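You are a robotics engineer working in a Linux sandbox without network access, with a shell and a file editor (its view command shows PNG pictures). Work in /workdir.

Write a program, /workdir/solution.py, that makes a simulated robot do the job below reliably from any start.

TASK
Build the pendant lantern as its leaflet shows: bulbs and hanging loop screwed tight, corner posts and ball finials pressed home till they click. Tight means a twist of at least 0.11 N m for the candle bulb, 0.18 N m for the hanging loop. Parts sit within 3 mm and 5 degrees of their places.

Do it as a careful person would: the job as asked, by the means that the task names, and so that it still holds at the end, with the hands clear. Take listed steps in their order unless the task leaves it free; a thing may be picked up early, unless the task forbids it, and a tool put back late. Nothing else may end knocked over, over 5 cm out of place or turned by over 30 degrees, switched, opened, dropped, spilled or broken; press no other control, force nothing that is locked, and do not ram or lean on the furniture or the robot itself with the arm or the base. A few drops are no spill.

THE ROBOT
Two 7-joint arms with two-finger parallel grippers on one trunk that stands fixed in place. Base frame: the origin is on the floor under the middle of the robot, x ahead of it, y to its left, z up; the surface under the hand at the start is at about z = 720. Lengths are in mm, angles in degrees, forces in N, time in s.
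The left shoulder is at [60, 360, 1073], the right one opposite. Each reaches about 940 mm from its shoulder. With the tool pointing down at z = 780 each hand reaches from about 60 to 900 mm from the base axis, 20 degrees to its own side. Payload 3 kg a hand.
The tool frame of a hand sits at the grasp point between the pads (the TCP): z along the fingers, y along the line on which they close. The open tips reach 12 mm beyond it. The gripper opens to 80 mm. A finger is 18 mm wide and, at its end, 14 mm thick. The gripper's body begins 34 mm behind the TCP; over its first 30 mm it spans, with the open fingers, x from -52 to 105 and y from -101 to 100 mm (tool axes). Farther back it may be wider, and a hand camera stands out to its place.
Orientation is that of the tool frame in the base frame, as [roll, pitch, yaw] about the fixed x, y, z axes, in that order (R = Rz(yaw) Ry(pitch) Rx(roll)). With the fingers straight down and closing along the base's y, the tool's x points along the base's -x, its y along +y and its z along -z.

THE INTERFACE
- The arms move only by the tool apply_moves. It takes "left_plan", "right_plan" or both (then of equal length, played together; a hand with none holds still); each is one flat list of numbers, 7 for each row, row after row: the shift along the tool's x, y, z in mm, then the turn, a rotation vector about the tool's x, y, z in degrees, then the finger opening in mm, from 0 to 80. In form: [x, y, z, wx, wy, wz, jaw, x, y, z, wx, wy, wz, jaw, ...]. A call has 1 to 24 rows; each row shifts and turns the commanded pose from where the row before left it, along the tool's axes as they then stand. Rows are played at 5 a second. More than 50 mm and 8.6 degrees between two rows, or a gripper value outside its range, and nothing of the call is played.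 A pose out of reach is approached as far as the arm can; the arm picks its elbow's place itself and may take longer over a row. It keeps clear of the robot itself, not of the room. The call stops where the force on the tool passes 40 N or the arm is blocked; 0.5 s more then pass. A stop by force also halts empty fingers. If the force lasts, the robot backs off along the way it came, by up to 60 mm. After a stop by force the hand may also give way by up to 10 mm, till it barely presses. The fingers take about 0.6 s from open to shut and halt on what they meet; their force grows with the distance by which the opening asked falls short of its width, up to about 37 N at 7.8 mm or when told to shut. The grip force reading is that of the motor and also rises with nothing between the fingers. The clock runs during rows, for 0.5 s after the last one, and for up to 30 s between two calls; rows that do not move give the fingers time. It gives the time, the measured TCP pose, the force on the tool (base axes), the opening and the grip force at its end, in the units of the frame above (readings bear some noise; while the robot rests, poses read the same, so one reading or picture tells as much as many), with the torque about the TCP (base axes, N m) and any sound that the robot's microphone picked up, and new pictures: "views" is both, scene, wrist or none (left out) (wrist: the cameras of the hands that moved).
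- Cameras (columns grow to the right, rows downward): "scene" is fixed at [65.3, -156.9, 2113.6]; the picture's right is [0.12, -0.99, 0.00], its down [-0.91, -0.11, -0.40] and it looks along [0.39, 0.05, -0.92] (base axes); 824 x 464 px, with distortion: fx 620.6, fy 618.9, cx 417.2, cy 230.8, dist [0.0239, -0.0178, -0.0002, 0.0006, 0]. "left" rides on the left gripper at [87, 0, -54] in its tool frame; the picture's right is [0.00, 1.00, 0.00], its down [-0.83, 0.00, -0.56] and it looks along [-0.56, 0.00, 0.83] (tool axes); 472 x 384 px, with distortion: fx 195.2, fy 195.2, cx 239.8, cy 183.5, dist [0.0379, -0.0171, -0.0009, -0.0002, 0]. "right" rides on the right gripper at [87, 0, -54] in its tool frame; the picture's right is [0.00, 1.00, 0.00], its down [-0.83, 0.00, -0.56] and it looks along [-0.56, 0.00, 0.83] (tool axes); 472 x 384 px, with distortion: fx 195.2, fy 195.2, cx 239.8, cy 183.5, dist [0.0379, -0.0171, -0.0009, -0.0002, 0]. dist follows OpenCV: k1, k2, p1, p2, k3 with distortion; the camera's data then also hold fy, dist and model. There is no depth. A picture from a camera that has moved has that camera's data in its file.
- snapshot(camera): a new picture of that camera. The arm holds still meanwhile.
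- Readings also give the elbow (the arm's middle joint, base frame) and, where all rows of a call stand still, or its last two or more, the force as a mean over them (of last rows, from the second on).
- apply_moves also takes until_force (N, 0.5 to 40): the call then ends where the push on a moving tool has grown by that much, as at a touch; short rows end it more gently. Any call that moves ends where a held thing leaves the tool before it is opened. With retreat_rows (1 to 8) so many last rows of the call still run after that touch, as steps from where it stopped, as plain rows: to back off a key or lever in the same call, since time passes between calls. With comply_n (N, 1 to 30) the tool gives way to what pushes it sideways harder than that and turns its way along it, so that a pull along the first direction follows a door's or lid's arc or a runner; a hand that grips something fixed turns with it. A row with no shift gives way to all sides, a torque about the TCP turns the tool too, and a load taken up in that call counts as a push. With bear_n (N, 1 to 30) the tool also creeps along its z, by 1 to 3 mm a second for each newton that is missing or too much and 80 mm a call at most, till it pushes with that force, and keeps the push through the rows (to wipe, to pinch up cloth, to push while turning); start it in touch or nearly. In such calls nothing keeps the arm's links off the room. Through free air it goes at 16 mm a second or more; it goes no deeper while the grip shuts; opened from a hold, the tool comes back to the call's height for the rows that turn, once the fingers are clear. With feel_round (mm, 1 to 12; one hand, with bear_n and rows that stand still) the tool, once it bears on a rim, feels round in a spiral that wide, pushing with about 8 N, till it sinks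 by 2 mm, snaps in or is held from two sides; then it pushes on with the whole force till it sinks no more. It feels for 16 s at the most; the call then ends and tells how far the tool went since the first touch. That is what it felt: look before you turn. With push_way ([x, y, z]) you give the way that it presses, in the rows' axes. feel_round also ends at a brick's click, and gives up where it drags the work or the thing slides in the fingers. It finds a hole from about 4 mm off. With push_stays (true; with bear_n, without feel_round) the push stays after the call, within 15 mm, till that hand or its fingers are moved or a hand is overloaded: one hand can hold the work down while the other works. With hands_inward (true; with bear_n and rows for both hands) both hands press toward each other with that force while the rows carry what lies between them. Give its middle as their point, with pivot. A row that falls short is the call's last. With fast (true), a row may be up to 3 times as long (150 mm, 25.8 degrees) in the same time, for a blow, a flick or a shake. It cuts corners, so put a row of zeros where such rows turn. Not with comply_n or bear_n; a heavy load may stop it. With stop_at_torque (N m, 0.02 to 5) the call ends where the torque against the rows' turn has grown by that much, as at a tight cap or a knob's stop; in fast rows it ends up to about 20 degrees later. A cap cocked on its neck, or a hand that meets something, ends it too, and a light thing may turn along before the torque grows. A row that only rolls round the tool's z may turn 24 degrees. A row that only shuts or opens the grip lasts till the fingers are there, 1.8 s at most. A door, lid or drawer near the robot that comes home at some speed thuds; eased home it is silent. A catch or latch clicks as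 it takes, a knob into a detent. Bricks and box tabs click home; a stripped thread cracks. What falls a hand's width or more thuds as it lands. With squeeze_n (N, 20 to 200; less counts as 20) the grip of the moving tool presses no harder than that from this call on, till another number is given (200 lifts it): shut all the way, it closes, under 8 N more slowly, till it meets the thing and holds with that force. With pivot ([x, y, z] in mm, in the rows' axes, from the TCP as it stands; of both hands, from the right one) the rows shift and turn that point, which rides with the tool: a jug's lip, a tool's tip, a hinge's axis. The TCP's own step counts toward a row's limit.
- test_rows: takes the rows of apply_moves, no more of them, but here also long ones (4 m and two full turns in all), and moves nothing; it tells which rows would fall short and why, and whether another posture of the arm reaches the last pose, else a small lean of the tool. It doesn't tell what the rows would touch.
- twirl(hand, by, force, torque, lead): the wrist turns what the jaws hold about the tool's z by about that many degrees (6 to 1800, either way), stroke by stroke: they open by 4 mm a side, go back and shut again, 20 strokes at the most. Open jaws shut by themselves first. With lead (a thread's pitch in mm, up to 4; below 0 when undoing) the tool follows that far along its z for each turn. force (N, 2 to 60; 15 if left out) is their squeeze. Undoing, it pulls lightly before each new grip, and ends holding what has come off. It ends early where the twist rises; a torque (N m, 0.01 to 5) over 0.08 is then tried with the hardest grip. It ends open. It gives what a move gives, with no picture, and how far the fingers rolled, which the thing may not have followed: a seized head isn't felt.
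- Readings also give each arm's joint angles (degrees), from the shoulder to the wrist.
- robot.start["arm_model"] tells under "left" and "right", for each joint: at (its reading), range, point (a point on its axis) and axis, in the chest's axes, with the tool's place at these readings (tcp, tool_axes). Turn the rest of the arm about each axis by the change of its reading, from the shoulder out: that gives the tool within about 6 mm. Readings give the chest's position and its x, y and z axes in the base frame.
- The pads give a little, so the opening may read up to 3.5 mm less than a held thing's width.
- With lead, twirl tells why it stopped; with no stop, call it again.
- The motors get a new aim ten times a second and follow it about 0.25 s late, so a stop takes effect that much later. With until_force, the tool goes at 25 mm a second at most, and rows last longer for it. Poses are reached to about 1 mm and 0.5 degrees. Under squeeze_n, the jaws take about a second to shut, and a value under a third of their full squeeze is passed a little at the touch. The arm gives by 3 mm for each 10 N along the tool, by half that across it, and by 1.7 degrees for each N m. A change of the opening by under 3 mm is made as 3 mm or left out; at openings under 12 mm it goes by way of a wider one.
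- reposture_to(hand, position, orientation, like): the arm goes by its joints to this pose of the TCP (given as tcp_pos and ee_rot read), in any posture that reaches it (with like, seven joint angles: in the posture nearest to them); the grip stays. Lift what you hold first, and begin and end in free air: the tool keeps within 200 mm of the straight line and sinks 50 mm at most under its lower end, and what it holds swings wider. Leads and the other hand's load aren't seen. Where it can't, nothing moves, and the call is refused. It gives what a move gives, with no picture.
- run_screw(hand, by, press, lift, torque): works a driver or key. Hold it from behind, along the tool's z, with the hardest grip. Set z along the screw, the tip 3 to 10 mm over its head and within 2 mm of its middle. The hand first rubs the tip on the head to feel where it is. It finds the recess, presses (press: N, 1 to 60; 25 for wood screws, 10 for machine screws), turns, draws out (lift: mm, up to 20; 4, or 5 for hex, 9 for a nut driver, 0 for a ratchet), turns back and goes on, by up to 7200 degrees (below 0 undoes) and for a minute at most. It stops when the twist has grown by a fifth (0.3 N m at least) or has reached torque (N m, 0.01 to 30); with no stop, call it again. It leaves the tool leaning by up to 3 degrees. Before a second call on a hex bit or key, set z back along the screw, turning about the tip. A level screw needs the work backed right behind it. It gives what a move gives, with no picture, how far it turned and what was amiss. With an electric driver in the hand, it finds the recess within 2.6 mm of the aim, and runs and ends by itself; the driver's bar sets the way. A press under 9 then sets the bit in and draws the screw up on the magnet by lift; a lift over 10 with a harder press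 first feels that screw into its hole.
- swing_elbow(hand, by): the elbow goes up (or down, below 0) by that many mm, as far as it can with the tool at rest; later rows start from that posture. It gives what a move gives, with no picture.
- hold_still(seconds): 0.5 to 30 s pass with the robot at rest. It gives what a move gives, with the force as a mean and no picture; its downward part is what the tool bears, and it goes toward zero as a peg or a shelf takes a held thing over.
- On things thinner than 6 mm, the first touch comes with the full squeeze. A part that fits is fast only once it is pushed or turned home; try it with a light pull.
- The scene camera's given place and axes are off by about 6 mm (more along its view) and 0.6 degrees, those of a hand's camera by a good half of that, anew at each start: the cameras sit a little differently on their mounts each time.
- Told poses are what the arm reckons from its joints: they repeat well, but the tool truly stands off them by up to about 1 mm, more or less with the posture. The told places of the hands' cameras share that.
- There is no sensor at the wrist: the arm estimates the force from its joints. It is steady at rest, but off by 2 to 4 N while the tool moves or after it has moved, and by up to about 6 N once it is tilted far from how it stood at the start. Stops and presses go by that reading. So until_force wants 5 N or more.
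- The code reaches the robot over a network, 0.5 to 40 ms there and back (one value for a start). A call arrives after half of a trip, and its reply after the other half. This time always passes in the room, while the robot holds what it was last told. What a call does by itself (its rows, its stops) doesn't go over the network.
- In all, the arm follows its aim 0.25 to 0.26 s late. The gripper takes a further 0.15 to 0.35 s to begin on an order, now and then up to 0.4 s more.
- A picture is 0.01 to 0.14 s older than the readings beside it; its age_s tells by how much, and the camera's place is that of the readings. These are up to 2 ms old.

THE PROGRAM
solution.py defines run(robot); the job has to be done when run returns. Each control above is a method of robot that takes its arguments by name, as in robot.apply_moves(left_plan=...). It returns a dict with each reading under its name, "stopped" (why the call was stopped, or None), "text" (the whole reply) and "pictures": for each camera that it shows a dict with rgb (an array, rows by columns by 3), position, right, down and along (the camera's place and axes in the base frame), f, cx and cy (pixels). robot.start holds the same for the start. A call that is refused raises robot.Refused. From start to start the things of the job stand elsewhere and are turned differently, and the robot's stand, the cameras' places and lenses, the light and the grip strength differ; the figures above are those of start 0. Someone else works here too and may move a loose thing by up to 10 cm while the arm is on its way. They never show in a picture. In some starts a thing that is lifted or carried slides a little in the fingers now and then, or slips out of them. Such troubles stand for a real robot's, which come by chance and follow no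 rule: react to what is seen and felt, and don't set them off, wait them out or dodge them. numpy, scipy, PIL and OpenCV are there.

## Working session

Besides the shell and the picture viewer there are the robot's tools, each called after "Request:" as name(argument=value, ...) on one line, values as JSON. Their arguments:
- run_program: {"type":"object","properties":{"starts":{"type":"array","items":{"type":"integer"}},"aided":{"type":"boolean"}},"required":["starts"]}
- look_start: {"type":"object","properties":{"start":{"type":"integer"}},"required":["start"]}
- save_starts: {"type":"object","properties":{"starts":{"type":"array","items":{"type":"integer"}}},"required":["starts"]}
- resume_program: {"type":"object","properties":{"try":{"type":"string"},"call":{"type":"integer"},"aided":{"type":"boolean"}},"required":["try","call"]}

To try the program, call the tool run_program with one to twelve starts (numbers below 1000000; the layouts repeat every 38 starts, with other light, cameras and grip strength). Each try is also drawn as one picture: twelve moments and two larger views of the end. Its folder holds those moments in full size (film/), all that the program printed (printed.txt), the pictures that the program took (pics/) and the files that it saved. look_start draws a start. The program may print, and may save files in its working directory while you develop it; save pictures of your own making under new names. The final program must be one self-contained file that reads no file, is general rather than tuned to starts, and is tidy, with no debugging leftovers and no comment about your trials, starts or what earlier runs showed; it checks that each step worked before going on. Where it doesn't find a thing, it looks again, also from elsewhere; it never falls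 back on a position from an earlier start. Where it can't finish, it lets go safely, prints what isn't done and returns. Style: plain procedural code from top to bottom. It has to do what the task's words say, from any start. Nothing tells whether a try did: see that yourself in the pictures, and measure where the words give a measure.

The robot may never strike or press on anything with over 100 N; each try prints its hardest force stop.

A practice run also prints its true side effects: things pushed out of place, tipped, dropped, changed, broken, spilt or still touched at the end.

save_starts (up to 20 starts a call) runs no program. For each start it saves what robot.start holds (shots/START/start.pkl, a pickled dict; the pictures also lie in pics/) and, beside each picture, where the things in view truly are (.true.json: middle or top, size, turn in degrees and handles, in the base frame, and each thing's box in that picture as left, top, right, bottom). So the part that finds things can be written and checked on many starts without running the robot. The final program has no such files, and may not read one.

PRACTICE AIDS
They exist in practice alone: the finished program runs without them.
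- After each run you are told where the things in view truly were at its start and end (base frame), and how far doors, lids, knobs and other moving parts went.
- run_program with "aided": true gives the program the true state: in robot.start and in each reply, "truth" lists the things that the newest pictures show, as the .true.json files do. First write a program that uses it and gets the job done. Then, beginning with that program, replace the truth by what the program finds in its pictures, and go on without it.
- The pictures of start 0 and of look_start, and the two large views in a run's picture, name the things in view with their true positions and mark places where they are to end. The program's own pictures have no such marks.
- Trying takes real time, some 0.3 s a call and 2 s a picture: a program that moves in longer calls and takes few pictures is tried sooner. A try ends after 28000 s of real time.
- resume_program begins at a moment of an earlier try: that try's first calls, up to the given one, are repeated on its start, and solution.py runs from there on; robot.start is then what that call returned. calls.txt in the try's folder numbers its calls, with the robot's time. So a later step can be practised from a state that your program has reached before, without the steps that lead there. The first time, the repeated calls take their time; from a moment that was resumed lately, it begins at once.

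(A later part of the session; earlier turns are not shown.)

View /workdir/v/a.png

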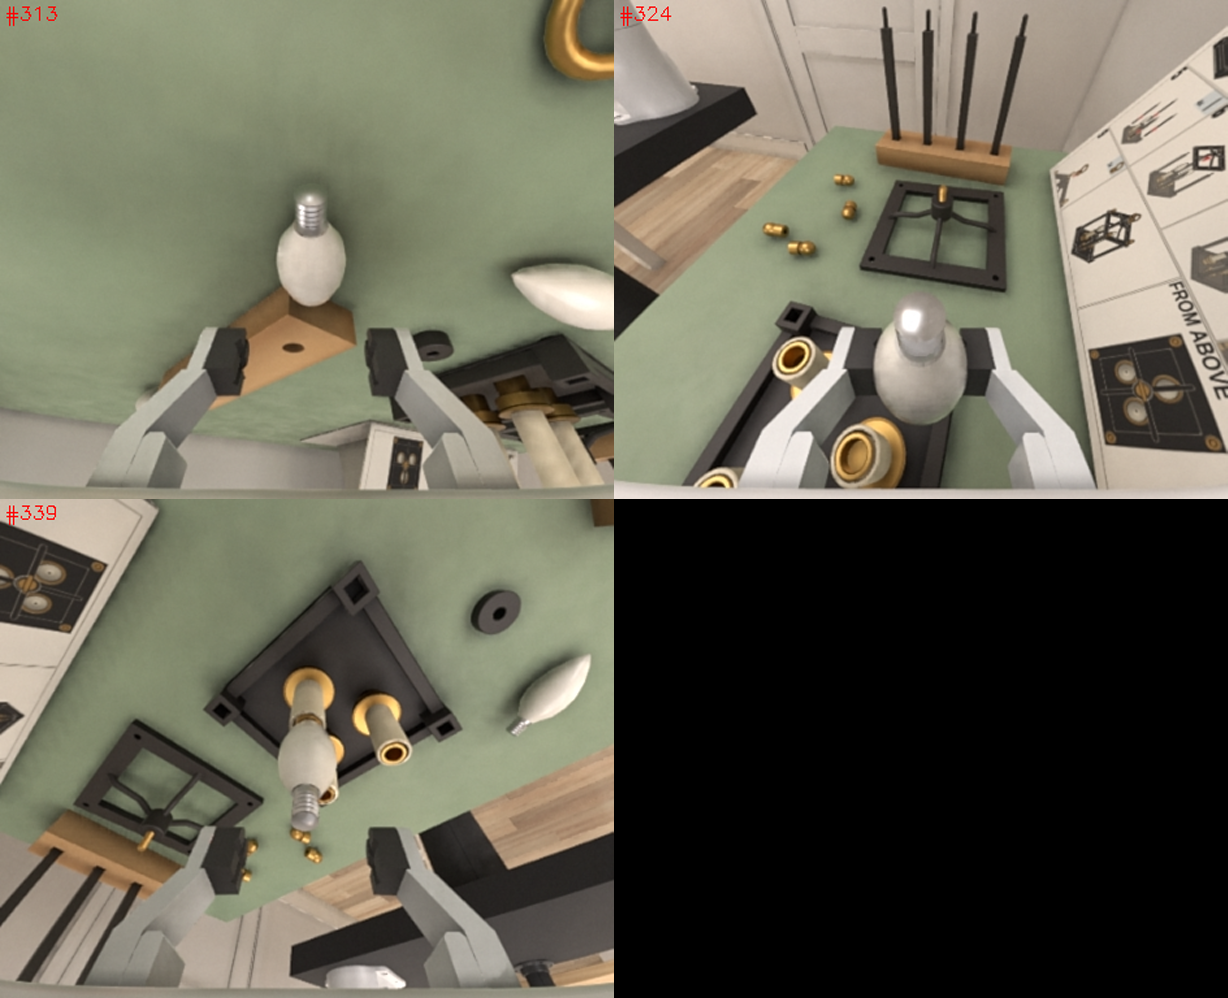

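```bash
cd /workdir && sed -n 1,330p src/s9_job.py
```

```text
# ---------------------------------------------------------------- handling

# For each thread: its pitch, the twist to reach, the room wanted for a stroke, and the turn that is made in plain
# strokes. These open wide on their way back, which a twirl does not, and so they don't drag the loop's flat ring.
THREADS = {"bulb": dict(lead=2.5, twist=0.22, sweep=180, plain=0), "loop": dict(lead=1.5, twist=0.3, sweep=270, plain=1420)}
TWIRL_JAW, SKIM = 48.0, 10.0
CLICKING = ("post", "finial")
TOUCH, PRESS = 7.0, 28.0
PECKS = np.vstack([np.zeros((1, 3)), 1.4 * compass(6)[[0, 3, 1, 4, 2, 5]],
                   2.8 * compass(12)[[0, 6, 1, 7, 11, 5, 2, 8, 10, 4, 3, 9]]])


def lower(hand, tool, speed, force=TOUCH):
    """Go to a pose or till the hand meets something. Gives how far above the pose it ends."""
    play(hand, line(ARMS[hand]["aim"], tool, speed), until_force=force)
    return tool_pose(hand)[2, 3] - tool[2, 3]


def rise(hand, by):
    move(hand, shift(z=by) @ ARMS[hand]["aim"], 8.0)


def opening(thing, tool):
    """An opening that passes the thing easily and still leaves room round the fingers."""
    least, points = span(thing["kind"], inverse(tool) @ thing["pose"]), obstacles(besides(thing))
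    return least + next((more for more in (16, 11, 8) if hand_room(tool, least + more, points) > 3), 6)


def look_again(thing, view):
    """See in a close picture that the loose things are where they were, and bring this one's pose up to date."""
    for other in [thing] + [one for one in besides(thing, the("base")) if one["seat"] is None]:
        points = carry(other["pose"], CORES[other["kind"]])
        seen = in_sight(view, points, posed(besides(other)))
        if seen.mean() > 0.6 and sample(view["colours"], project(view, points[seen]))[:, GREEN].mean() > 0.6:
            raise Setback(f"a {other['kind']} is no longer where it was")
    kind, others = thing["kind"], posed(besides(thing))
    if not best_views(kind, thing["pose"], [view], others, 1):  # hidden from here; the grip will tell
        return
    pose, agree = fit_either_way(kind, thing["pose"], [view], others, 4)
    if agree < 0.5 and not on_base(pose):  # it may lean on a neighbour
        leaning = fit(SHAPES[kind], shift(z=4) @ thing["pose"], [view], ANY_WAY, others, 8)
        pose, agree = leaning if leaning[1] > 0.75 else (pose, agree)
    if agree < 0.45:
        raise Setback(f"the {kind} does not look as it did")
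    thing["pose"] = pose


def close_on(hand, thing, tool):
    """Come down over a thing and grip it."""
    if lower(hand, tool, 5.0, 10.0) > 4:
        raise Setback(f"the hand met something on its way to the {thing['kind']}")
    wide = span(thing["kind"], inverse(tool) @ thing["pose"])
    if not 0.45 * wide < set_jaws(hand, 0) < wide + 4:
        raise Setback(f"the fingers did not close on the {thing['kind']}")


def loosened(hand):
    """Whether the opening tells that the held thing has slid since its grip was last measured."""
    return bool(abs(reading(hand, "grip_width") - ARMS[hand]["load"]["width"]) > 0.5)


def seen_grip(hand, view, off):
    """How the held thing sits in the fingers, and whether it has slid by more than so many mm."""
    thing, tool, others = ARMS[hand]["load"], view["tool"], posed(besides())
    axes = turn(z=heading(tool[:3, 1]) - 90)[:3, :3]

    def fitted(drop, aside, down):
        return fit(SHAPES[thing["kind"]], shift(z=-drop) @ tool @ thing["grip"], [view],
                   [aside, 0.2, down, 0.3, 1.5 * down, 0.3 * down], others, 2 + 2.5 * down, axes)

    near, near_agree = fitted(0, off, off)
    drops = (0, 8, 16, 24, 32) if loosened(hand) else (0,)
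    far, far_agree = likeliest(thing["kind"], [fitted(drop, 1.5, 4) for drop in drops], [view], others)
    slid = far_agree > (0.5 if loosened(hand) else max(near_agree + 0.1, 0.5)) and apart(near, far) > 2
    return inverse(tool) @ (far if slid else near) if slid or near_agree > 0.5 else thing["grip"], slid


def check_load(hand, hover, view):
    """Measure the grip near a pose, where the held thing stands out best from what is behind it."""
    load, others, points = ARMS[hand]["load"], posed(besides()), obstacles(besides())
    hover = shift(z=30 * loosened(hand)) @ hover
    tools = [hover] + [shift(*out * (way + 0.25 * UP)) @ hover for out in (40, 80) for way in compass(8)]
    costs = strain(hand, tools, [view["jaw"]] * len(tools), 0, points)
    tools = [hover] + [tool for tool, cost in zip(tools, costs)
                       if cost < 8 and load_room(load, tool, points) > 10 and within_table(tool[:3, 3]) > 100]

    def worth(tool):
        edges = edge_points({**view, "tool": tool}, SHAPES[load["kind"]], tool @ load["grip"], others)
        return len(edges) * (1 - apart(tool, hover) / 2000) * min(within_table(tool[:3, 3]) / (tool[2, 3] - TABLE_Z), 1)

    travel(hand, max(tools, key=worth))
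    load.update(grip=seen_grip(hand, look(hand), 0.8)[0], width=reading(hand, "grip_width"))


def hover_over(kind, end, grip):
    """The tool pose from which a held thing is lowered to this pose."""
    return shift(z=STEPS[kind]["mouth"] - STEPS[kind]["low"] + 15 if on_base(end) else LIFT) @ end @ inverse(grip)


def lift(hand, end):
    """Lift the held thing, toward the table's middle if there is room, so that it isn't carried high over an edge."""
    arm, points = ARMS[hand], obstacles(besides())
    load, start, joints = arm["load"], shift(z=SKIM) @ arm["aim"], reading(hand, "joint angles")
    plumb, hover = shift(z=LIFT) @ arm["aim"], hover_over(load["kind"], end, load["grip"])

    def worth(stop):
        inland = min(within_table(stop[:3, 3]), hover[2, 3] - TABLE_Z + 40)
        return inland - 0.25 * apart(plumb, stop) - 0.2 * apart(stop, hover)

    def passable(stop):
        rows = line(start, stop, 10.0)
        if not all(min(hand_room(row, load["width"], points), load_room(load, row, points)) > 5 for row in rows[::-1]):
            return False
        angles = follow(hand, joints, rows)
        return spare_turn(hand, angles, np.array(rows)).min() > 5 and arm_room(hand, angles, cKDTree(points)).min() > 10

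    def risk(stop):
        angles = follow(hand, joints, line(start, stop, 30.0))
        corners = find_way(hand, angles[-1], stop, hover, end @ inverse(load["grip"]), load["width"], load)
        return exposure(hand, start, corners and [stop] + corners)

    stops = [shift(*out * way) @ plumb for out in range(50, 351, 50) for way in compass(24)]
    stops = sorted((stop for stop in stops if worth(stop) > worth(plumb) + 10), key=worth, reverse=True)
    stop = min([plumb, *itertools.islice(filter(passable, stops), 3)], key=risk)
    stopped = play(hand, line(arm["aim"], start, 8.0) + line(start, stop, 8.0 if stop is plumb else 20.0))
    if stopped or loosened(hand):
        raise Setback(stopped or f"the {load['kind']} slid in the fingers")


def take(thing, hand, grip, end):
    """Pick a thing up. Gives False where a close look shows that it wants another plan."""
    planned = tool_for(thing["kind"], thing["pose"], grip)
    ARMS[hand]["jaw"] = opening(thing, planned)
    travel(hand, shift(z=LIFT) @ planned, planned)
    look_again(thing, look(hand))
    tool = tool_for(thing["kind"], thing["pose"], grip)
    if apart(tool, planned) > 8 or np.linalg.norm(turn_between(tool, planned)) > 12 or \
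            hand_room(tool, opening(thing, tool), obstacles(besides(thing))) <= 0:
        return False
    set_jaws(hand, opening(thing, tool))
    move(hand, shift(z=LIFT - 8) @ tool)
    close_on(hand, thing, tool)
    thing["grip"] = shift(*carry(inverse(tool_pose(hand)), tool[:3, 3]) * (1, 0, 1)) @ inverse(tool) @ thing["pose"]
    ARMS[hand]["load"], thing["width"] = thing, reading(hand, "grip_width")
    lift(hand, end)
    LINK["clicked"] = False
    return True


def let_go(hand, pose):
    """Open the fingers round the held thing, which stands at this pose, and rise clear of it."""
    thing, arm = ARMS[hand]["load"], ARMS[hand]
    thing["pose"] = pose
    set_jaws(hand, opening(thing, arm["aim"]))
    arm["load"] = None
    rise(hand, LIFT)


def peck_in(hand, tool, depth, pecks):
    """From just over a tool pose at a mouth, go so deep into it, trying these offsets. Tells whether it went."""
    arm, weight = ARMS[hand], -reading(hand, "force")[2]
    for peck in pecks @ turn(z=heading(tool[:3, 1]) + 90)[:3, :3].T:
        if lower(hand, shift(*peck + 3 * UP) @ tool, 3.0, 10.0) > 4:
            return LINK["clicked"]
        if lower(hand, shift(*peck - np.clip(depth, 3, 7) * UP) @ tool, 1.5) < 3.5:
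            if depth < 8 or lower(hand, shift(*peck - depth * UP) @ tool, 4.0) < max(depth - 25, 4):
                return True
        if LINK["clicked"]:
            return True
        deepest = arm["aim"]
        rise(hand, tool[2, 3] + 5 - deepest[2, 3])
        if -reading(hand, "force")[2] > weight + 9:  # the part holds fast, and what took it comes up with it
            move(hand, deepest, 3.0)
            return True
    return False


def set_down(hand, end, leeway=15.0):
    """Put the held thing down at a resting pose, or where it touches no more than leeway above that."""
    thing = ARMS[hand]["load"]
    slot = thing["kind"] == "post" and not lies(end) and end[2, 3] > TABLE_Z + 4
    if slot or loosened(hand):
        check_load(hand, shift(z=LIFT) @ end @ inverse(thing["grip"]), look(hand))
    tool = end @ inverse(thing["grip"])
    travel(hand, shift(z=LIFT) @ tool, tool)
    if slot:
        down = peck_in(hand, shift(z=RACK_TOP - RACK_FLOOR) @ tool, RACK_TOP - RACK_FLOOR, PECKS)
    else:
        down = lower(hand, tool_for(thing["kind"], end, thing["grip"]), 4.0) < leeway
    if not down:
        raise Setback(f"something is in the way of setting the {thing['kind']} down")
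    let_go(hand, end)


def sight_lantern(view):
    """The shift and turn that take the lantern from where it is thought to be to where this picture shows it."""
    host = next((roof for roof in every("roof") if roof["seat"] is not None), the("base"))
    form, load = SHAPES[host["kind"]], ARMS[view["hand"]]["load"]
    others = posed(besides(host)) + ([(SHAPES[load["kind"]], view["tool"] @ load["grip"])] if load else [])
    pose, agree = fit(form, host["pose"], [view], [2, 2, 0.7, 0.2, 0.2, 1], others)
    note('   SIGHT', host["kind"], len(edge_points(view, form, host["pose"], others)), '%.2f' % agree)
    if agree < 0.3 and len(edge_points(view, form, host["pose"], others)) > 80:
        raise Setback("the lantern is no longer where it was")
    return pose @ inverse(host["pose"]) if agree > 0.4 else np.eye(4)


def insert(hand, end):
    """Bring the held part over its place and lower it there. Gives its pose."""
    thing, view = ARMS[hand]["load"], look(hand)
    kind, depth = thing["kind"], STEPS[thing["kind"]]["mouth"] - STEPS[thing["kind"]]["low"]
    for attempt, pecks in enumerate((PECKS[:7], PECKS[:7], PECKS)):
        check_load(hand, shift(z=depth + 15) @ end @ inverse(thing["grip"]), view)
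        tool = end @ inverse(thing["grip"])
        travel(hand, shift(z=depth + 15) @ tool, tool)
        for gap in (7, 4):
            view = look(hand)
            mouth = sight_lantern(view) @ shift(z=depth) @ end
            mouth = shift(*mouth[:3, 3]) @ turn(z=heading(mouth[:3, 0]))
            tool = mouth @ inverse(thing["grip"])
            lower(hand, shift(z=gap) @ tool, 3.0)
        doubtful = attempt == 0 and (loosened(hand) or seen_grip(hand, view, 0.3)[1])
        if not doubtful and peck_in(hand, tool, depth, pecks):
            return shift(z=-depth) @ mouth
        rise(hand, max(tool[2, 3] + 15 - ARMS[hand]["aim"][2, 3], 10))
    raise Setback(f"the {kind} does not go onto its place")


def widest_sweep(thing, spot, wanted):
    """The hand and the range of yaws that best give so long a free turn over an upright part."""
    points, found = obstacles(besides(thing)), []
    for hand in HANDS:
        yaws = easy_yaw(hand, spot) + np.arange(-150, 151, 10)
        costs = strain(hand, [hand_pose(spot - 7 * UP, yaw) for yaw in yaws], [TWIRL_JAW] * len(yaws), LIFT, points)
        detours = (apart(ARMS[hand]["aim"], thing["pose"]) + np.abs(yaws - hand_angles(hand, ARMS[hand]["aim"])[0])) / 200
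        found += [(min(yaws[j] - yaws[i], wanted) - 4 * costs[i:j + 1].max() - detours[j], hand, yaws[i], yaws[j])
                  for i, j in itertools.combinations(range(len(yaws)), 2)]
    if max(found)[0] == -np.inf:
        raise Setback(f"no hand has room over the {thing['kind']}")
    return max(found)[1:]


def press_home(hand):
    """Push straight down till the part has clicked."""
    for force in (PRESS, PRESS + 6):
        if not LINK["clicked"]:
            lower(hand, shift(z=-34) @ ARMS[hand]["aim"], 1.5, force)


def press_on_top(thing):
    """Press a part home with the tips of the shut fingers. Gives the hand that did it."""
    top, found = carry(thing["pose"], SHAPES[thing["kind"]]["corners"][:, 2].max() * UP), []
    for hand, lean in itertools.product(HANDS, (0, 12, -12, 24, -24)):
        tools = [hand_pose(top, easy_yaw(hand, top) + yaw, lean) @ shift(5 * np.sign(lean), 0, -12)
                 for yaw in range(-150, 151, 15)]
        costs = strain(hand, tools, [TWIRL_JAW] * len(tools), LIFT, obstacles(besides(thing)))
        detours = [(apart(ARMS[hand]["aim"], tool) + np.linalg.norm(turn_between(ARMS[hand]["aim"], tool))) / 800
                   for tool in tools]
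        found += [(cost + detour + abs(lean) / 3, hand, tool) for cost, detour, tool in zip(costs, detours, tools)]
    cost, hand, tool = min(found, key=lambda way: way[0])
    if cost == np.inf:
        raise Setback(f"no hand has room over the {thing['kind']}")
    travel(hand, shift(z=14) @ tool, tool)
    set_jaws(hand, 0)
    press_home(hand)
    rise(hand, LIFT)
    set_jaws(hand, TWIRL_JAW)
    if not LINK["clicked"]:
        raise Setback(f"the {thing['kind']} does not click")
    return hand


def square_on(hand, thing, place):
    """Whether a new picture shows a part square on the thread at this place. If so, its pose is brought up to date."""
    view = look(hand)
    axis = (sight_lantern(view) @ the("base")["pose"] @ shift(*place))[:2, 3]
    guesses = [shift(*axis, thing["pose"][2, 3]) @ turn(z=degrees) for degrees in range(0, 180, 20)]
    pose, agree = max((fit(SHAPES[thing["kind"]], guess, [view], [2, 2, 2, 0, 0, 10], posed(besides(thing)), 8)
                       for guess in guesses), key=lambda pair: pair[1])
    note('   SQUARE', thing["kind"], pose[:2, 3] - axis, '%.2f' % agree, heading(pose[:3, 0]), heading(thing["pose"][:3, 0]), pose[2, 3] - TABLE_Z)
    if agree < 0.45 or np.linalg.norm(pose[:2, 3] - axis) > 2:
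        return False
    thing["pose"] = pose
    return True


def take_off(hand, thing):
    """If a part leans on its thread, set it back on the table."""
    views = close_views(hand, middle_of(thing["kind"], thing["pose"]), (120, 40, -40, -120))
    guesses = [thing["pose"] @ turn(*10 * way) for way in compass(4)]
    pose, agree = max((fit(SHAPES[thing["kind"]], guess, views, ANY_WAY, posed(besides(thing)), 8) for guess in guesses),
                      key=lambda pair: pair[1]) if views else (None, 0.0)
    if agree > 0.55:
        thing["pose"] = pose
        plan = way_aside(thing) if angle(pose[:3, 2], UP) > 4 else None
        if plan:
            transfer(*plan)


def stroke(hand, by, thread, plain):
    """Grip, turn by so much along a thread, and open again. Gives why it stopped early, or an empty text."""
    arm = ARMS[hand]
    if not plain:
        stopped = command("twirl", hand=hand, by=float(np.clip(by, 20, 178)), force=15, lead=thread["lead"],
                          torque=thread["twist"])["stopped"]
        arm.update(aim=tool_pose(hand), rests=0)
    elif set_jaws(hand, 0, 20) > 2:
        sunk = arm["aim"] @ shift(z=by * thread["lead"] / 360)
        stopped = play(hand, sweep(hand, sunk, sunk @ turn(z=by), 25.0), stop_at_torque=thread["twist"] + 0.1)
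    else:
        stopped = "the jaws hold nothing"
    set_jaws(hand, TWIRL_JAW)
    return stopped or ""


def screw_tight(thing, place):
    """Turn a part that stands on its thread till it has twice borne the full twist. Gives the hand that did it."""
    kind, thread, height = thing["kind"], THREADS[thing["kind"]], STEPS[thing["kind"]]["standing"][0] * UP
    spot = carry(thing["pose"], height)
    hand, least, most = widest_sweep(thing, spot, thread["sweep"])
    ARMS[hand]["jaw"] = TWIRL_JAW
    travel(hand, hand_pose(spot + LIFT * UP, most), hand_pose(spot, most))
    if not square_on(hand, thing, place):
        take_off(hand, thing)
        raise Setback(f"the {kind} did not stand square on its thread")
    if lower(hand, hand_pose(carry(thing["pose"], height), most), 5.0, 10.0) > 4:
        raise Setback(f"the hand met something on its way to the {kind}")
    left, stopped, held = thread["plain"], "", 0
    for _ in range(int(16 / thread["lead"] * 360 / min(most - least, 120))):
```

```bash
cd /workdir && sed -n 330,640p src/s9_job.py
```

```text
    for _ in range(int(16 / thread["lead"] * 360 / min(most - least, 120))):
        first = most if kind == "bulb" else most + 5 - (most + 5 - heading(thing["pose"][:3, 0])) % 180
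        play(hand, sweep(hand, ARMS[hand]["aim"], hand_pose(carry(thing["pose"], height), first), 25.0))
        plain = left > 5 and not stopped
        stopped = stroke(hand, min(max(first - least, 20), left if plain else np.inf), thread, plain)
        rolled = first - hand_angles(hand, tool_pose(hand))[0]
        sunk = min(rolled * thread["lead"] / 360, thing["pose"][2, 3] - TABLE_Z - STEPS[kind]["seat"])
        left, thing["pose"] = left - rolled, thing["pose"] @ shift(z=-sunk) @ turn(z=-rolled)
        held = held + 1 if "rose to the torque" in stopped else 0
        if held == 2:
            rise(hand, LIFT)
            return hand
        if ("nothing" in stopped or kind == "loop" and not plain) and not square_on(hand, thing, place):
            raise Setback(f"the {kind} has left its thread")
    raise Setback(f"the {kind} does not come tight")


def check_seat(hand, thing, place):
    """See that a part sits where it belongs, and count it as built in."""
    views = [look(hand)]
    move_base(sight_lantern(views[0]) @ the("base")["pose"])
    kind, base = thing["kind"], the("base")["pose"]
    seat = shift(*place, STEPS[kind]["seat"]) @ turn(z=heading(thing["pose"][:3, 0]) - heading(base[:3, 0]))
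    for eye, yaws in ((hand, ()), (hand, (-60, 60)), (hand, (120, 0, -120)), (other_hand(hand), (-120, -40, 40, 120))):
        views += close_views(eye, middle_of(kind, base @ seat), yaws)
        pose, agree = fit(SHAPES[kind], base @ seat, views, [1, 1, 3, 0.3, 0.3, 2], posed(besides(thing)))
        note('   SEAT', kind, pose[:3, 3] - (base @ seat)[:3, 3], '%.2f' % agree)
        if agree > 0.45 and (np.abs(pose - base @ seat)[:3, 3] < (3, 3, 4)).all():
            thing.update(pose=base @ seat, seat=seat)
            return
    raise Setback(f"the {kind} does not sit right")


# ---------------------------------------------------------------- the job

FAILED = []  # the hands and tool poses at which a carry of the present step has ended in a setback


def alike(a, b):
    return apart(a, b) < 15 and np.linalg.norm(turn_between(a, b)) < 18


def workable(thing, ways):
    """The easiest and safest of these ways that the arm can follow through, those that have failed before last."""
    def ends(way):
        return thing["pose"] @ inverse(way[2]), way[3] @ inverse(way[2])

    def failures(way):
        return sum(way[1] == hand and alike(tool, pose) for hand, pose in FAILED for tool in ends(way))

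    tried, least, plan = [], (1, np.inf), None
    for way in sorted(ways, key=failures):
        (cost, hand, grip, end), (pick, put) = way, ends(way)
        if (failures(way), cost + 1) > least or len(tried) == 8:
            break
        if any(hand == was and alike(pick, a) and alike(put, b) for was, a, b in tried):
            continue
        tried.append((hand, pick, put))
        lifted, hover, jaw = shift(z=LIFT) @ pick, hover_over(thing["kind"], end, grip), span(thing["kind"], grip)
        ARMS[hand]["load"], thing["grip"] = thing, grip
        corners = find_way(hand, postures(hand, [lifted])[0], lifted, hover, put, jaw, thing)
        ARMS[hand]["load"] = None
        rank = failures(way), cost + 40 * exposure(hand, lifted, corners)
        if corners and rank < least:
            least, plan = rank, (thing, hand, grip, end)
    return plan


def on_base(pose):
    return np.abs(carry(inverse(the("base")["pose"]), pose[:3, 3])[:2]).max() < 85


def transfer(thing, hand, grip, end):
    """Carry out a plan. Gives False where a close look shows that it wants another."""
    note('PLAN', thing["kind"], hand, desc(thing["pose"]), 'pick', hand_angles(hand, thing["pose"] @ inverse(grip)), 'to', end[:3, 3], hand_angles(hand, end @ inverse(grip)))
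    FAILED.append((hand, thing["pose"] @ inverse(grip)))
    taken = take(thing, hand, grip, end)
    if taken:
        FAILED[-1] = hand, end @ inverse(grip)
        if on_base(end):
            thing["pose"] = insert(hand, end)
        else:
            set_down(hand, end)
    FAILED.pop()
    return taken


def loose(kind):
    return [thing for thing in every(kind) if thing["seat"] is None]


def way_aside(thing):
    return workable(thing, carries_aside(thing, seat_order(thing["kind"])[-1]))


def way_to_room(thing):
    """A plan to move a part aside that keeps the hands from this one, or None."""
    middle = middle_of(thing["kind"], thing["pose"])
    near = [(np.linalg.norm(middle_of(kind, other["pose"]) - middle), other) for kind in ORDER for other in loose(kind)
            if other is not thing and (kind != "post" or lies(other["pose"]))]
    near = [other for distance, other in sorted(near, key=lambda pair: pair[0]) if distance < 200]
    if effort(thing, obstacles(besides(thing, *near))) >= effort(thing, obstacles(besides(thing))) - 2:
        return None
    near.sort(key=lambda other: effort(thing, obstacles(besides(thing, other))))
    return next(filter(None, map(way_aside, near)), None)


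def push_out(thing, choices=pushes_of, force=10.0):
    """If a push of the shut fingers can free a thing for gripping, make it. All then has to be looked for anew."""
    for _, hand, start, end in choices(thing):
        if not any(hand == was and alike(start, pose) for was, pose in FAILED):
            note('PUSH', thing["kind"], hand, desc(thing["pose"]), start[:3, 3], hand_angles(hand, start), end[:3, 3])
            FAILED.append((hand, start))
            ARMS[hand]["jaw"] = 14.0
            travel(hand, shift(z=LIFT) @ start, start)
            set_jaws(hand, 0)
            if lower(hand, start, 4.0) < 4:
                lower(hand, end, 2.0, force)
                lower(hand, start, 4.0, 15.0)
            rise(hand, LIFT)
            raise Setback(f"it took a push to get at a {thing['kind']}")


def next_carry(kind, places):
    """The plan that brings a part of this kind nearer to one of these places, if it can be to the first."""
    def ways_to(thing, place):
        return [] if askew(thing) else carries_to_seat(kind, thing["pose"], place, obstacles(besides(thing)))

    def plans():
        for ways, thing in choices:
            yield workable(thing, ways)
            yield workable(thing, carries_aside(thing, places[0]))
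        for _, thing in choices:
            yield from (workable(thing, ways_to(thing, place)) for place in places[1:])
            yield way_to_room(thing)

    choices = sorted(((ways_to(thing, places[0]), thing) for thing in loose(kind)),
                     key=lambda choice: (not on_base(choice[1]["pose"]), choice[0][0][0] if choice[0] else np.inf))
    plan = next(filter(None, plans()), None)
    if plan is None:
        for _, thing in choices:
            push_out(thing)
            if not on_base(thing["pose"]):
                push_out(thing, pushes_of_lantern, 25.0)
        FAILED.clear()
        raise Setback(f"no {kind} is within reach" if choices else f"no {kind} is to be seen")
    return plan


def bring(kind, places):
    """Get a part of this kind onto one of these places. Gives it and the hand that still holds it."""
    for _ in range(8):
        thing, hand, grip, end = next_carry(kind, places)
        if transfer(thing, hand, grip, end) and on_base(end):
            return thing, hand
    raise Setback(f"no {kind} could be brought to its place")


def stands_on(thing, place):
    """Whether a part stands on this place, pushed home or not."""
    at, step = inverse(the("base")["pose"]) @ thing["pose"], STEPS[thing["kind"]]
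    return at[2, 2] > 0.97 and np.allclose(at[:2, 3], place, atol=6) and step["seat"] - 8 < at[2, 3] < step["low"] + 5


def build_in(kind, places):
    """Build in one part of this kind, at one of these places."""
    thing = next((thing for thing in loose(kind) for place in places if stands_on(thing, place)), None)
    hand = nearest_hand(the("base")["pose"][:3, 3])
    if thing is None:
        thing, hand = bring(kind, places)
        if kind == "post" and ARMS[hand]["aim"][2, 2] < -0.6:
            press_home(hand)
        let_go(hand, thing["pose"])
    place = min(places, key=lambda place: apart(the("base")["pose"] @ shift(*place), thing["pose"]))
    if kind in CLICKING and not LINK["clicked"]:
        hand = press_on_top(thing)
    if kind in THREADS:
        checkpoint('screw')
        hand = screw_tight(thing, place)
    check_seat(hand, thing, place)
    LINK["clicked"] = False


def can_wait(thing, step):
    """Whether a part is easy to get at in its turn, or no harder than now after one of the steps before that."""
    if effort(thing, outlook(thing, thing["kind"])) < HARD:
        return True
    most = min(effort(thing, obstacles(besides(thing))) + 2, HARD)
    return any(effort(thing, outlook(thing, stage)) < most for stage in ORDER[ORDER.index(step):ORDER.index(thing["kind"])])


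def clear_ahead(step):
    """Before a step, move parts aside that the hands could hardly get at from then on."""
    for kind in ORDER[ORDER.index(step):]:
        for thing in loose(kind):
            for _ in range(4):
                if can_wait(thing, step):
                    break
                plan = way_aside(thing) or way_to_room(thing)
                if plan is None:
                    push_out(thing)
                if plan is None or transfer(*plan) and plan[0] is thing:
                    break


def open_places(kind):
    taken = [thing["seat"][:2, 3] for thing in every(kind) if thing["seat"] is not None]
    return [place for place in seat_order(kind) if not any(np.allclose(place, other) for other in taken)]


def to_do():
    """The kind of each part that is not built in yet, in the leaflet's order."""
    return [kind for kind in ORDER for _ in range(missing(kind) + len(loose(kind)))]


def put_back(hand):
    """Put the held thing back where it came from, or else on a free spot of the table."""
    thing, aim = ARMS[hand]["load"], ARMS[hand]["aim"]
    home = thing["pose"]
    away = (aim @ thing["grip"] - home)[:3, 3]
    if np.linalg.norm(away[:2]) < 8 and lower(hand, shift(z=-away[2]) @ aim, 3.0) < LIFT - 7:
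        let_go(hand, home)
        return
    lower(hand, shift(z=30) @ aim, 5.0, 15.0)
    try:
        set_down(hand, home, LIFT)
    except Setback:
        if not holds(hand):
            raise
        lowest = carry(home, SHAPES[thing["kind"]]["corners"])[:, 2].min()
        lower(hand, shift(z=30) @ ARMS[hand]["aim"], 5.0, 15.0)
        set_down(hand, shift(*free_spots(thing)[0] - (*middle_of(thing["kind"], home)[:2], lowest)) @ home, LIFT)


def free_hand(hand):
    """After a setback, put back what the hand still holds and lift it clear."""
    arm = ARMS[hand]
    if arm["load"] and holds(hand):
        put_back(hand)
    else:
        arm["load"] = None
        set_jaws(hand, arm["jaw"] or reading(hand, "grip_width") + 10)
        if arm["aim"][2, 3] < SURVEY_Z:
            rise(hand, 20)


def look_over():
    """Free both hands and find out where everything is."""
    for hand in HANDS:
        free_hand(hand)
    views = scan()
    if "backdrops" in ROOM:
        take_stock(views)
    else:
        first_survey(views)
    drop_false_finds()
    checkpoint('scanned')
    for kind in filter(missing, STEPS):
        search(kind, views)


def build(unsure=True):
    """Work through the leaflet. After a setback, look the table over and try again."""
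    setbacks, cleared = 0, None
    while setbacks < 7 and (unsure or to_do()):
        try:
            if unsure:
                look_over()
                checkpoint('surveyed')
                unsure, cleared = False, None
            kind = to_do()[0]
            if cleared != kind and setbacks < 3:
                clear_ahead(kind)
                cleared = kind
            checkpoint(kind)
            build_in(kind, open_places(kind))
            setbacks = 0
            FAILED.clear()
        except Setback as setback:
            print(f"Setback: {setback}.")
            note('SETBACK', setback, [f.name for f in traceback.extract_tb(setback.__traceback__)])
            setbacks, unsure = setbacks + 1, True


def put_down_here(hand):
    """Lower what the hand holds till it touches, and let go."""
    if ARMS[hand]["load"]:
        lower(hand, shift(z=TABLE_Z + 14 - ARMS[hand]["aim"][2, 3]) @ ARMS[hand]["aim"], 4.0)
        let_go(hand, tool_pose(hand) @ ARMS[hand]["load"]["grip"])


def withdraw():
    """End with both hands empty and clear of the work, and tell what is not done."""
    for hand, action in itertools.product(HANDS, (free_hand, put_down_here, park)):
        try:
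            action(hand)
        except Setback as setback:
            print(f"Setback: {setback}.")
    print(f"Not built in: {', '.join(to_do())}." if to_do() else "The lantern is built.")


def run(robot):
    connect(robot)
    for hand in HANDS:
        aim = ARMS[hand]["aim"]
        play(hand, line(aim, shift(z=max(SURVEY_Z - aim[2, 3], 0) + 2) @ aim, 30.0))
    build()
    withdraw()
```

```bash
cd /workdir && cat m2.py && cat src/s4_vision.py && cat src/s3_parts.py
```

```text
import os,glob;os.environ["OPENBLAS_NUM_THREADS"]="1"
for f in sorted(glob.glob('/workdir/src/s*.py'))+['/workdir/devlib.py']: exec(compile(open(f).read(),f,'exec'))
class Fake:
    Refused=KeyError
    def __init__(s,n): s.start=pickle.load(open(f'/workdir/shots/{n}/start.pkl','rb'))
def truth(s):
    import json
    d={}
    for f in glob.glob(f'/workdir/shots/{s}/pics/*.true.json'):
        for t in json.load(open(f))['things']: d[(t['name'],tuple(t['centre']))]=t
    return list(d.values())
def state(run,n):
    d=rundir(run);connect(Fake(int(d.split('start')[-1].split('_')[0])%38 if int(d.split('start')[-1].split('_')[0])%38<20 else 0))
    s=pickle.load(open(f'{d}/state_{n}.pkl','rb'))
    THINGS[:] = s['THINGS']; EYES.update(s['EYES']); TINTS.update(s['TINTS']); ARMS.update(s['ARMS']); ROOM.update(s['ROOM'])
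    if 'table' in s['ROOM']: ROOM['edges']=ConvexHull(ROOM['table']).equations
    LINK['readings']=s.get('read') or [r for r in records(d+'/pics.pkl') if r['tag']<=n][-1]['read']
def rundir(run): return glob.glob('/workdir/runs/%03d_*'%run)[0] if isinstance(run,int) else '/workdir/runs/'+run
def recs(run,s):
    connect(Fake(s%38 if s%38<20 else 0));return records('/workdir/runs/%03d_start%d/pics.pkl'%(run,s))
def st(run,s,n): state('%03d_start%d'%(run,s),n)
def at(R,n): return next(i for i,r in enumerate(R) if r['tag']>=n)
def shown(rec,kinds=None,size=480,full=True,things=None):
    v=scene(rec)
    if things is not None: THINGS[:]=things
    items=[(SHAPES[t['kind']],v['tool']@t['grip'] if t is ARMS[v['hand']]['load'] else t['pose']) for t in THINGS if kinds is None or t['kind'] in kinds]
    im=overlay(v,items,size=size,full=full);cv2.putText(im,'#%d'%rec['tag'],(3,15),0,.5,(0,0,255),1);return im

# ---------------------------------------------------------------- pictures

EYES = {}  # each hand camera's pose in its tool frame
TINTS = {}  # the table's hue in each hand camera


def ramp(value, start, end):
    return np.clip((value - start) / (end - start), 0, 1)


def colour_shares(rgb, hand):
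    """How much each pixel looks brass, black, white, wooden and table green.

    Hues are taken relative to the table's, which a camera's first picture gives beside the grey gripper.
    """
    smooth = cv2.GaussianBlur(rgb, (0, 0), 0.7)
    logs = np.log(smooth + 6)
    hues, light = logs[..., ::2] - logs[..., 1:2], logs[..., 1]
    if hand not in TINTS:
        grey = np.median(hues[-12:], axis=(0, 1))
        table = (hues < grey - (0.05, 0.04)).all(2)
        TINTS[hand] = np.median(hues[table], axis=0) if table.mean() > 0.03 else grey - (0.11, 0.14)
    red, blue = cv2.split(hues - TINTS[hand])
    glare = ramp(smooth[..., 1], 215, 240) * ramp(blue, 0.03, -0.03)
    warm = np.maximum(ramp(red - 0.5 * blue, 0.18, 0.34), glare)
    yellow = np.maximum(ramp(-blue - 0.7 * red, -0.04, 0.04), glare)
    green = ramp(red, 0.085, 0.04) * ramp(blue, 0.17, 0.09) * (1 - warm)
    table = green > 0.8
    dark = ramp(light - np.median(light[table] if table.mean() > 0.03 else light), -0.35, -0.65)
    plain = np.clip(1 - warm - green, 0, 1)
    return np.dstack([warm * yellow, plain * dark, plain * (1 - dark), warm * (1 - yellow),
                      green]).astype(np.float32)


def make_view(picture, hand, tool, jaw):
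    rgb = picture["rgb"].astype(np.float32)
    if hand not in EYES:
        told = shift(*picture["position"])
        axes = np.column_stack([picture["right"], picture["down"], picture["along"]])
        told[:3, :3] = Rotation.from_matrix(axes).as_matrix()
        EYES[hand] = inverse(tool) @ told
    red, green, blue = cv2.split(rgb)
    return {"hand": hand, "tool": tool, "jaw": jaw, "colours": colour_shares(rgb, hand),
            "tones": np.dstack([0.3 * red + 0.6 * green + 0.1 * blue, 2.5 * (red - green), blue - green]),
            "focal": np.array([picture["f"], picture.get("fy", picture["f"])]),
            "centre": np.array([picture["cx"], picture["cy"]]),
            "dist": np.array(picture.get("dist", np.zeros(5)), float)}


def camera(view):
    return view["tool"] @ EYES[view["hand"]]


def project(view, points):
    """The pixels of points; what lies beside or behind the camera lands outside the picture."""
    local = carry(inverse(camera(view)), points)
    flat = local[..., :2] / np.maximum(local[..., 2:], 1.0)
    x, y = np.clip(flat[..., 0], -1.5, 1.5), np.clip(flat[..., 1], -1.5, 1.5)
    k1, k2, p1, p2, k3 = view["dist"]
    r2 = np.minimum(x * x + y * y, 2.6)
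    flat = flat * (1 + r2 * (k1 + r2 * (k2 + r2 * k3)))[..., None]
    flat[..., 0] += 2 * p1 * x * y + p2 * (r2 + 2 * x * x)
    flat[..., 1] += p1 * (r2 + 2 * y * y) + 2 * p2 * x * y
    return np.clip(flat, -40, 40) * view["focal"] + view["centre"]


def sample(image, pixels):
    grid = np.asarray(pixels, np.float32).reshape(len(pixels), -1, 2)
    values = cv2.remap(image, grid, None, cv2.INTER_LINEAR, borderMode=cv2.BORDER_REPLICATE)
    return values.reshape(*np.shape(pixels)[:-1], *image.shape[2:])


def in_picture(view, pixels, border=5):
    rows, columns = view["colours"].shape[:2]
    return ((pixels > border) & (pixels < (columns - 1 - border, rows - 1 - border))).all(-1)


def in_sight(view, points, others, grow=2.0):
    """Which points the picture shows, with these (shape, pose) pairs and the hand in the way."""
    seen = in_picture(view, project(view, points))
    for form, pose in others + gripper_at(view["tool"], view["jaw"]):
        if seen.any():
            seen[seen] = ~hidden_by(form, pose, points[seen], camera(view)[:3, 3], grow)
    return seen


def paint(view, shapes, colour=None):
    """The silhouette of these (shape, pose) pairs, or that of their solids of one colour."""
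    mask = np.zeros(view["colours"].shape[:2], np.uint8)
    solids = [carry(pose, solid["corners"]) for form, pose in shapes for solid in form["solids"]
              if colour in (None, solid["colour"])]
    if solids:
        corners, cuts = np.vstack(solids), np.cumsum([len(solid) for solid in solids])[:-1]
        pixels, depths = np.round(project(view, corners) * 16).astype(np.int32), carry(inverse(camera(view)), corners)[:, 2]
        for outline, depth in zip(np.split(pixels, cuts), np.split(depths, cuts)):
            if (depth > 5).sum() > 2:
                cv2.fillConvexPoly(mask, cv2.convexHull(outline[depth > -40]), 1, shift=4)
    return mask


# ---------------------------------------------------------------- fitting shapes to edges

def edge_points(view, form, pose, others):
    """The shape's edges that show against another colour: points, outward normals, sorts, colours."""
    eye = carry(inverse(pose), camera(view)[:3, 3])
    point, tangent, first, second = (form["creases"][:, i:i + 3] for i in (0, 3, 6, 9))
    sort, sight = form["creases"][:, 12], unit(eye - point)
    front, back = (first * sight).sum(1), (second * sight).sum(1)
    normal = unit(np.cross(tangent, sight))
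    outward = np.where(sort[:, None] == HOLE, second, first + second)
    normal *= np.sign((normal * outward).sum(1))[:, None]
    shown = np.where(sort == HOLE, front > 0.3, front * back < 0)
    shown &= np.abs((tangent * sight).sum(1)) < 0.96
    rows = [np.column_stack([point, normal, form["creases"][:, 12:]])[shown]]

    centre, axis, radius, slope, colour = np.split(form["limbs"], [3, 6, 7, 8], axis=1)
    height = ((eye - centre) * axis).sum(1, keepdims=True)
    toward = eye - centre - height * axis
    cosine = (radius + slope * height) / np.maximum(np.linalg.norm(toward, axis=1, keepdims=True), 1e-6)
    sine = np.sqrt(np.maximum(1 - cosine ** 2, 0))
    for side in (-1, 1):
        way = cosine * unit(toward) + side * sine * np.cross(axis, unit(toward))
        rows.append(np.column_stack([centre + radius * way, unit(way - slope * axis),
                                     np.full(len(way), OUTLINE), colour])[sine[:, 0] > 0.25])

    rows = np.vstack(rows)
    points, normals = carry(pose, rows[:, :3]), rows[:, 3:6] @ pose[:3, :3].T
    keep = in_sight(view, points, others) & ~hidden_by(form, pose, points, camera(view)[:3, 3], -0.4)
    if keep.any():
        pixels, ways, _ = across_edges(view, points, normals)
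        around = others + gripper_at(view["tool"], view["jaw"])
        for colour in np.unique(rows[keep, 7]):
            own, other = paint(view, [(form, pose)], colour), paint(view, around, colour)
            backed = sample(own | other, pixels + 2.5 * ways) | sample(other, pixels)
            keep &= ~((backed > 0) & (rows[:, 7] == colour) & (rows[:, 6] == OUTLINE))
    return rows[keep]


def across_edges(view, points, normals):
    """Each edge point's pixel, its outward way in the picture and the pixels per mm that way."""
    pixels = project(view, points)
    along = unit(project(view, points + 0.2 * np.cross(normals, unit(points - camera(view)[:3, 3]))) - pixels)
    ways = along[:, ::-1] * (1, -1)
    gains = ((project(view, points + 0.2 * normals) - pixels) * ways).sum(1) / 0.2
    return pixels, ways * np.sign(gains)[:, None], np.abs(gains)


def find_edges(view, pixels, ways, sorts, colours, reach):
    """How many pixels outward each edge truly lies, and how clear it is (0 to 1)."""
    steps = np.arange(-reach - 3, reach + 3.01, 0.5)
    line = pixels[:, None] + steps[:, None] * ways[:, None]
    beside = 0.7 * ways[:, None, ::-1] * (1, -1)
    tones = (sample(view["tones"], line + beside) + sample(view["tones"], line - beside)) / 2
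    shares = sample(view["colours"], line)
    each = np.arange(len(pixels))
    own = shares[each, :, colours.astype(int)]
    own += (colours == BRASS)[:, None] * shares[..., WOOD] * 0.5 + (colours == WOOD)[:, None] * shares[..., BRASS]
    own = np.where((sorts == HOLE)[:, None], np.log(tones[..., 0] + 6), own)
    drop = np.zeros_like(own)
    drop[:, 3:-3] = np.clip(own[:, :-6] - own[:, 6:], 0, 1)
    change = np.zeros_like(tones)
    change[:, 1:-1] = tones[:, 2:] - tones[:, :-2]
    change[(sorts == HOLE) | (colours == BLACK), :, 1:] *= 0.3
    steep = cv2.GaussianBlur(np.linalg.norm(change, axis=2), (3, 1), 0)
    merit = np.sqrt(steep) * drop * np.exp(-0.5 * (steps / reach) ** 2) * (np.abs(steps) <= reach)
    best = merit.argmax(1).clip(4, len(steps) - 5)
    clear = ramp(drop[each, best], 0.1, 0.4)
    for _ in range(2):
        best += np.stack([steep[each, best + i] for i in (-1, 0, 1)]).argmax(0) - 1
    before, peak, after = (steep[each, best + i] for i in (-1, 0, 1))
    fine = np.clip(0.5 * (after - before) / np.maximum(2 * peak - before - after, 1e-3), -1, 1)
    return steps[best] + 0.5 * fine, clear * ramp(peak, 2, 10)


def nudged(pose, twist, about):
    """The pose shifted by twist[:3] and turned by twist[3:] about a point, in outer axes."""
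    return shift(*(about + twist[:3])) @ turn(*twist[3:]) @ shift(*-about) @ pose


def fit(form, pose, views, leeway, others=(), reach=6.0, axes=np.eye(3), eye_leeway=None):
    """Fit a shape to the edges in some views.

    leeway is how far the pose may be off along and about the given axes. With eye_leeway, the
    camera's place on the hand is fitted too. Gives the pose and the share of edges that agree.
    """
    sigmas = np.hstack([leeway, 0.3, np.zeros(6) if eye_leeway is None else eye_leeway])
    stiffness = 1 / np.maximum(sigmas, 1e-4) ** 2
    total, agree = np.zeros(13), 0.0
    reaches = [r for r in (reach, reach, 0.7 * reach, 0.5 * reach, 0.3 * reach) if r > 2] + [2, 2, 1.5, 1.5]
    for count, span in enumerate(reaches):
        if count % 2 == 0:
            edges = [edge_points(view, form, pose, list(others)) for view in views]
        about, slopes, gaps, clears = carry(pose, form["middle"]), [], [], []
        for view, rows in zip(views, edges):
            if len(rows) < 4:
                continue
            points, normals, eye = carry(pose, rows[:, :3]), rows[:, 3:6] @ pose[:3, :3].T, camera(view)
            pixels, ways, gains = across_edges(view, points, normals)
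            gap, clear = find_edges(view, pixels, ways, rows[:, 6], rows[:, 7], np.ceil(2 * span) / 2)
            pull = normals * gains[:, None]
            slopes.append(np.column_stack([
                pull @ axes, np.radians(np.cross(points - about, pull)) @ axes, rows[:, 6] == OUTLINE,
                -pull @ eye[:3, :3], -np.radians(np.cross(points - eye[:3, 3], pull)) @ eye[:3, :3]]))
            gaps.append(gap - total[6] * (rows[:, 6] == OUTLINE))
            clears.append(clear)
        if not slopes:
            return pose, 0.0
        slopes, gaps, clears = np.vstack(slopes), np.hstack(gaps), np.hstack(clears)
        step = np.zeros(13)
        for scale in (span, 0.5 * span, 0.25 * span):
            weights = 2 * clears / (1 + ((gaps - slopes @ step) / scale) ** 2) ** 2
            step = np.linalg.solve((slopes.T * weights) @ slopes + np.diag(stiffness),
                                   slopes.T @ (weights * gaps) - stiffness * total)
        total += step
        pose = nudged(pose, np.hstack([axes @ step[:3], axes @ step[3:6]]), about)
        if eye_leeway is not None:
            EYES[views[0]["hand"]] = EYES[views[0]["hand"]] @ shift(*step[7:10]) @ turn(*step[10:])
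        agree = float(np.mean((np.abs(gaps - slopes @ step) < 0.8) & (clears > 0.2)))
    return pose, agree


# ---------------------------------------------------------------- the kit

STEMS = 37.0 * compass(12)[[3, 7, 11], :2]
CORNERS = 73.0 * np.array([(1, 1), (-1, 1), (-1, -1), (1, -1)])
RACK_SLOTS, RACK_FLOOR, RACK_TOP = (-84.0, -28.0, 28.0, 84.0), 8.0, 36.0
BLOCK_HOLES = (-70.0, 0.0, 70.0)
BULB_GLASS = [(16.5, 7.3), (23, 10.8), (28, 13.7), (38, 16), (47, 16), (63, 12.2), (73, 7.6), (85, 0.6)]
FINIAL_BALL = [(11, 5.2), (13, 7), (16, 8.4), (19, 8.8), (22, 8.4), (25, 7), (26.5, 5.8), (28, 4)]


def unlined(solid):
    return {**solid, "creases": [], "limbs": []}


def base_shape():
    pieces = [box(BLACK, (-84.6, -84.6, 2), (84.6, 84.6, 8))]
    for low, high in ((-83.4, -72), (72, 83.4)):
        pieces += [box(BLACK, (-73, low, 8), (73, high, 16.4)), box(BLACK, (low, -73, 8), (high, 73, 16.4))]
    for x, y in CORNERS:
        pieces += [box(BLACK, (x - 12, y - 12, 8), (x + 12, y + 12, 30.3), 3.0), square_hole(BLACK, x, y, 30.3, 6.4)]
    for x, y in STEMS:
        pieces += [unlined(lathe(BRASS, [(8, 13), (22, 13)], x, y)), lathe(BRASS, [(22, 8.9), (90, 8.9)], x, y),
                   round_hole(BRASS, x, y, 90, 6.4)]
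    return shape(*pieces)


def roof_shape():
    pieces = [lathe(BLACK, [(28, 14), (52, 14)]), lathe(BRASS, [(52, 4), (71, 4)])]
    for low, high in ((-85, -63), (63, 85)):
        pieces += [box(BLACK, (-85, low, 0), (85, high, 10)), box(BLACK, (low, -63, 0), (high, 63, 10))]
    pieces += [round_hole(BLACK, x, y, 10, 3.7) for x, y in CORNERS]
    for way in compass(4):
        rib = [way * out + UP * z for out, z in ((72, 11.7), (57, 17.6), (42, 19), (27, 22), (12, 31.7))]
        pieces += [rod(BLACK, a, b, 4) for a, b in zip(rib, rib[1:])]
    return shape(*pieces)


def loop_shape():
    ring = compass(18)[:, [0, 2, 1]] * 14.7 + 30.6 * UP
    return shape(lathe(BRASS, [(0, 12.2), (11, 12.2)]), round_hole(BRASS, 0, 0, 0, 4.2, -1),
                 *[rod(BRASS, a, b, 2.9) for a, b in zip(ring, np.roll(ring, 1, axis=0))])


def tube_shape(colour, foot, top, height, bore):
    return shape(lathe(colour, [(0, foot), (height, top)]), round_hole(colour, 0, 0, height, bore),
                 round_hole(colour, 0, 0, 0, bore, -1))


SHAPES = {
    "base": base_shape(),
    "roof": roof_shape(),
    "loop": loop_shape(),
    "finial": shape(lathe(BRASS, [(0, 8.15), (10.4, 8.15)]), lathe(BRASS, FINIAL_BALL), round_hole(BRASS, 0, 0, 0, 3.1, -1)),
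    "cup": tube_shape(BRASS, 19.1, 21.1, 12.2, 9.8),
    "sleeve": tube_shape(WHITE, 12, 12, 55, 9.7),
    "collar": tube_shape(BLACK, 15.1, 15.45, 11.6, 4.4),
    "bulb": shape(lathe(WHITE, [(0.5, 5.4), (16.5, 5.4)]), lathe(WHITE, BULB_GLASS)),
    "post": shape(box(BLACK, (-6, -6, 0), (6, 6, 175), 3.0), lathe(BLACK, [(175, 3), (192, 3), (194.5, 1.5)])),
    "rack": shape(box(WOOD, (-110, -32, 0), (110, 32, RACK_TOP))),
    "block": shape(box(WOOD, (-100, -28, 0), (100, 28, 24.5)), *[round_hole(WOOD, x, 0, 24.5, 7) for x in BLOCK_HOLES]),
}
FINGER = shape(box(BLACK, (-9, 0, -7), (9, 14.5, 12)),
               piece(WHITE, [(side * 10, y, z) for side in (-1, 1)
                             for y, z in ((9, -6), (17, -6), (16, -22), (27, -22), (13, -36), (27, -36))]))
PALM = shape(box(WHITE, (-20, -102, -100), (20, 102, -34)))


def gripper_at(tool, jaw):
    return [(PALM, tool), (FINGER, tool @ shift(y=jaw / 2)), (FINGER, tool @ turn(z=180) @ shift(y=jaw / 2))]
```

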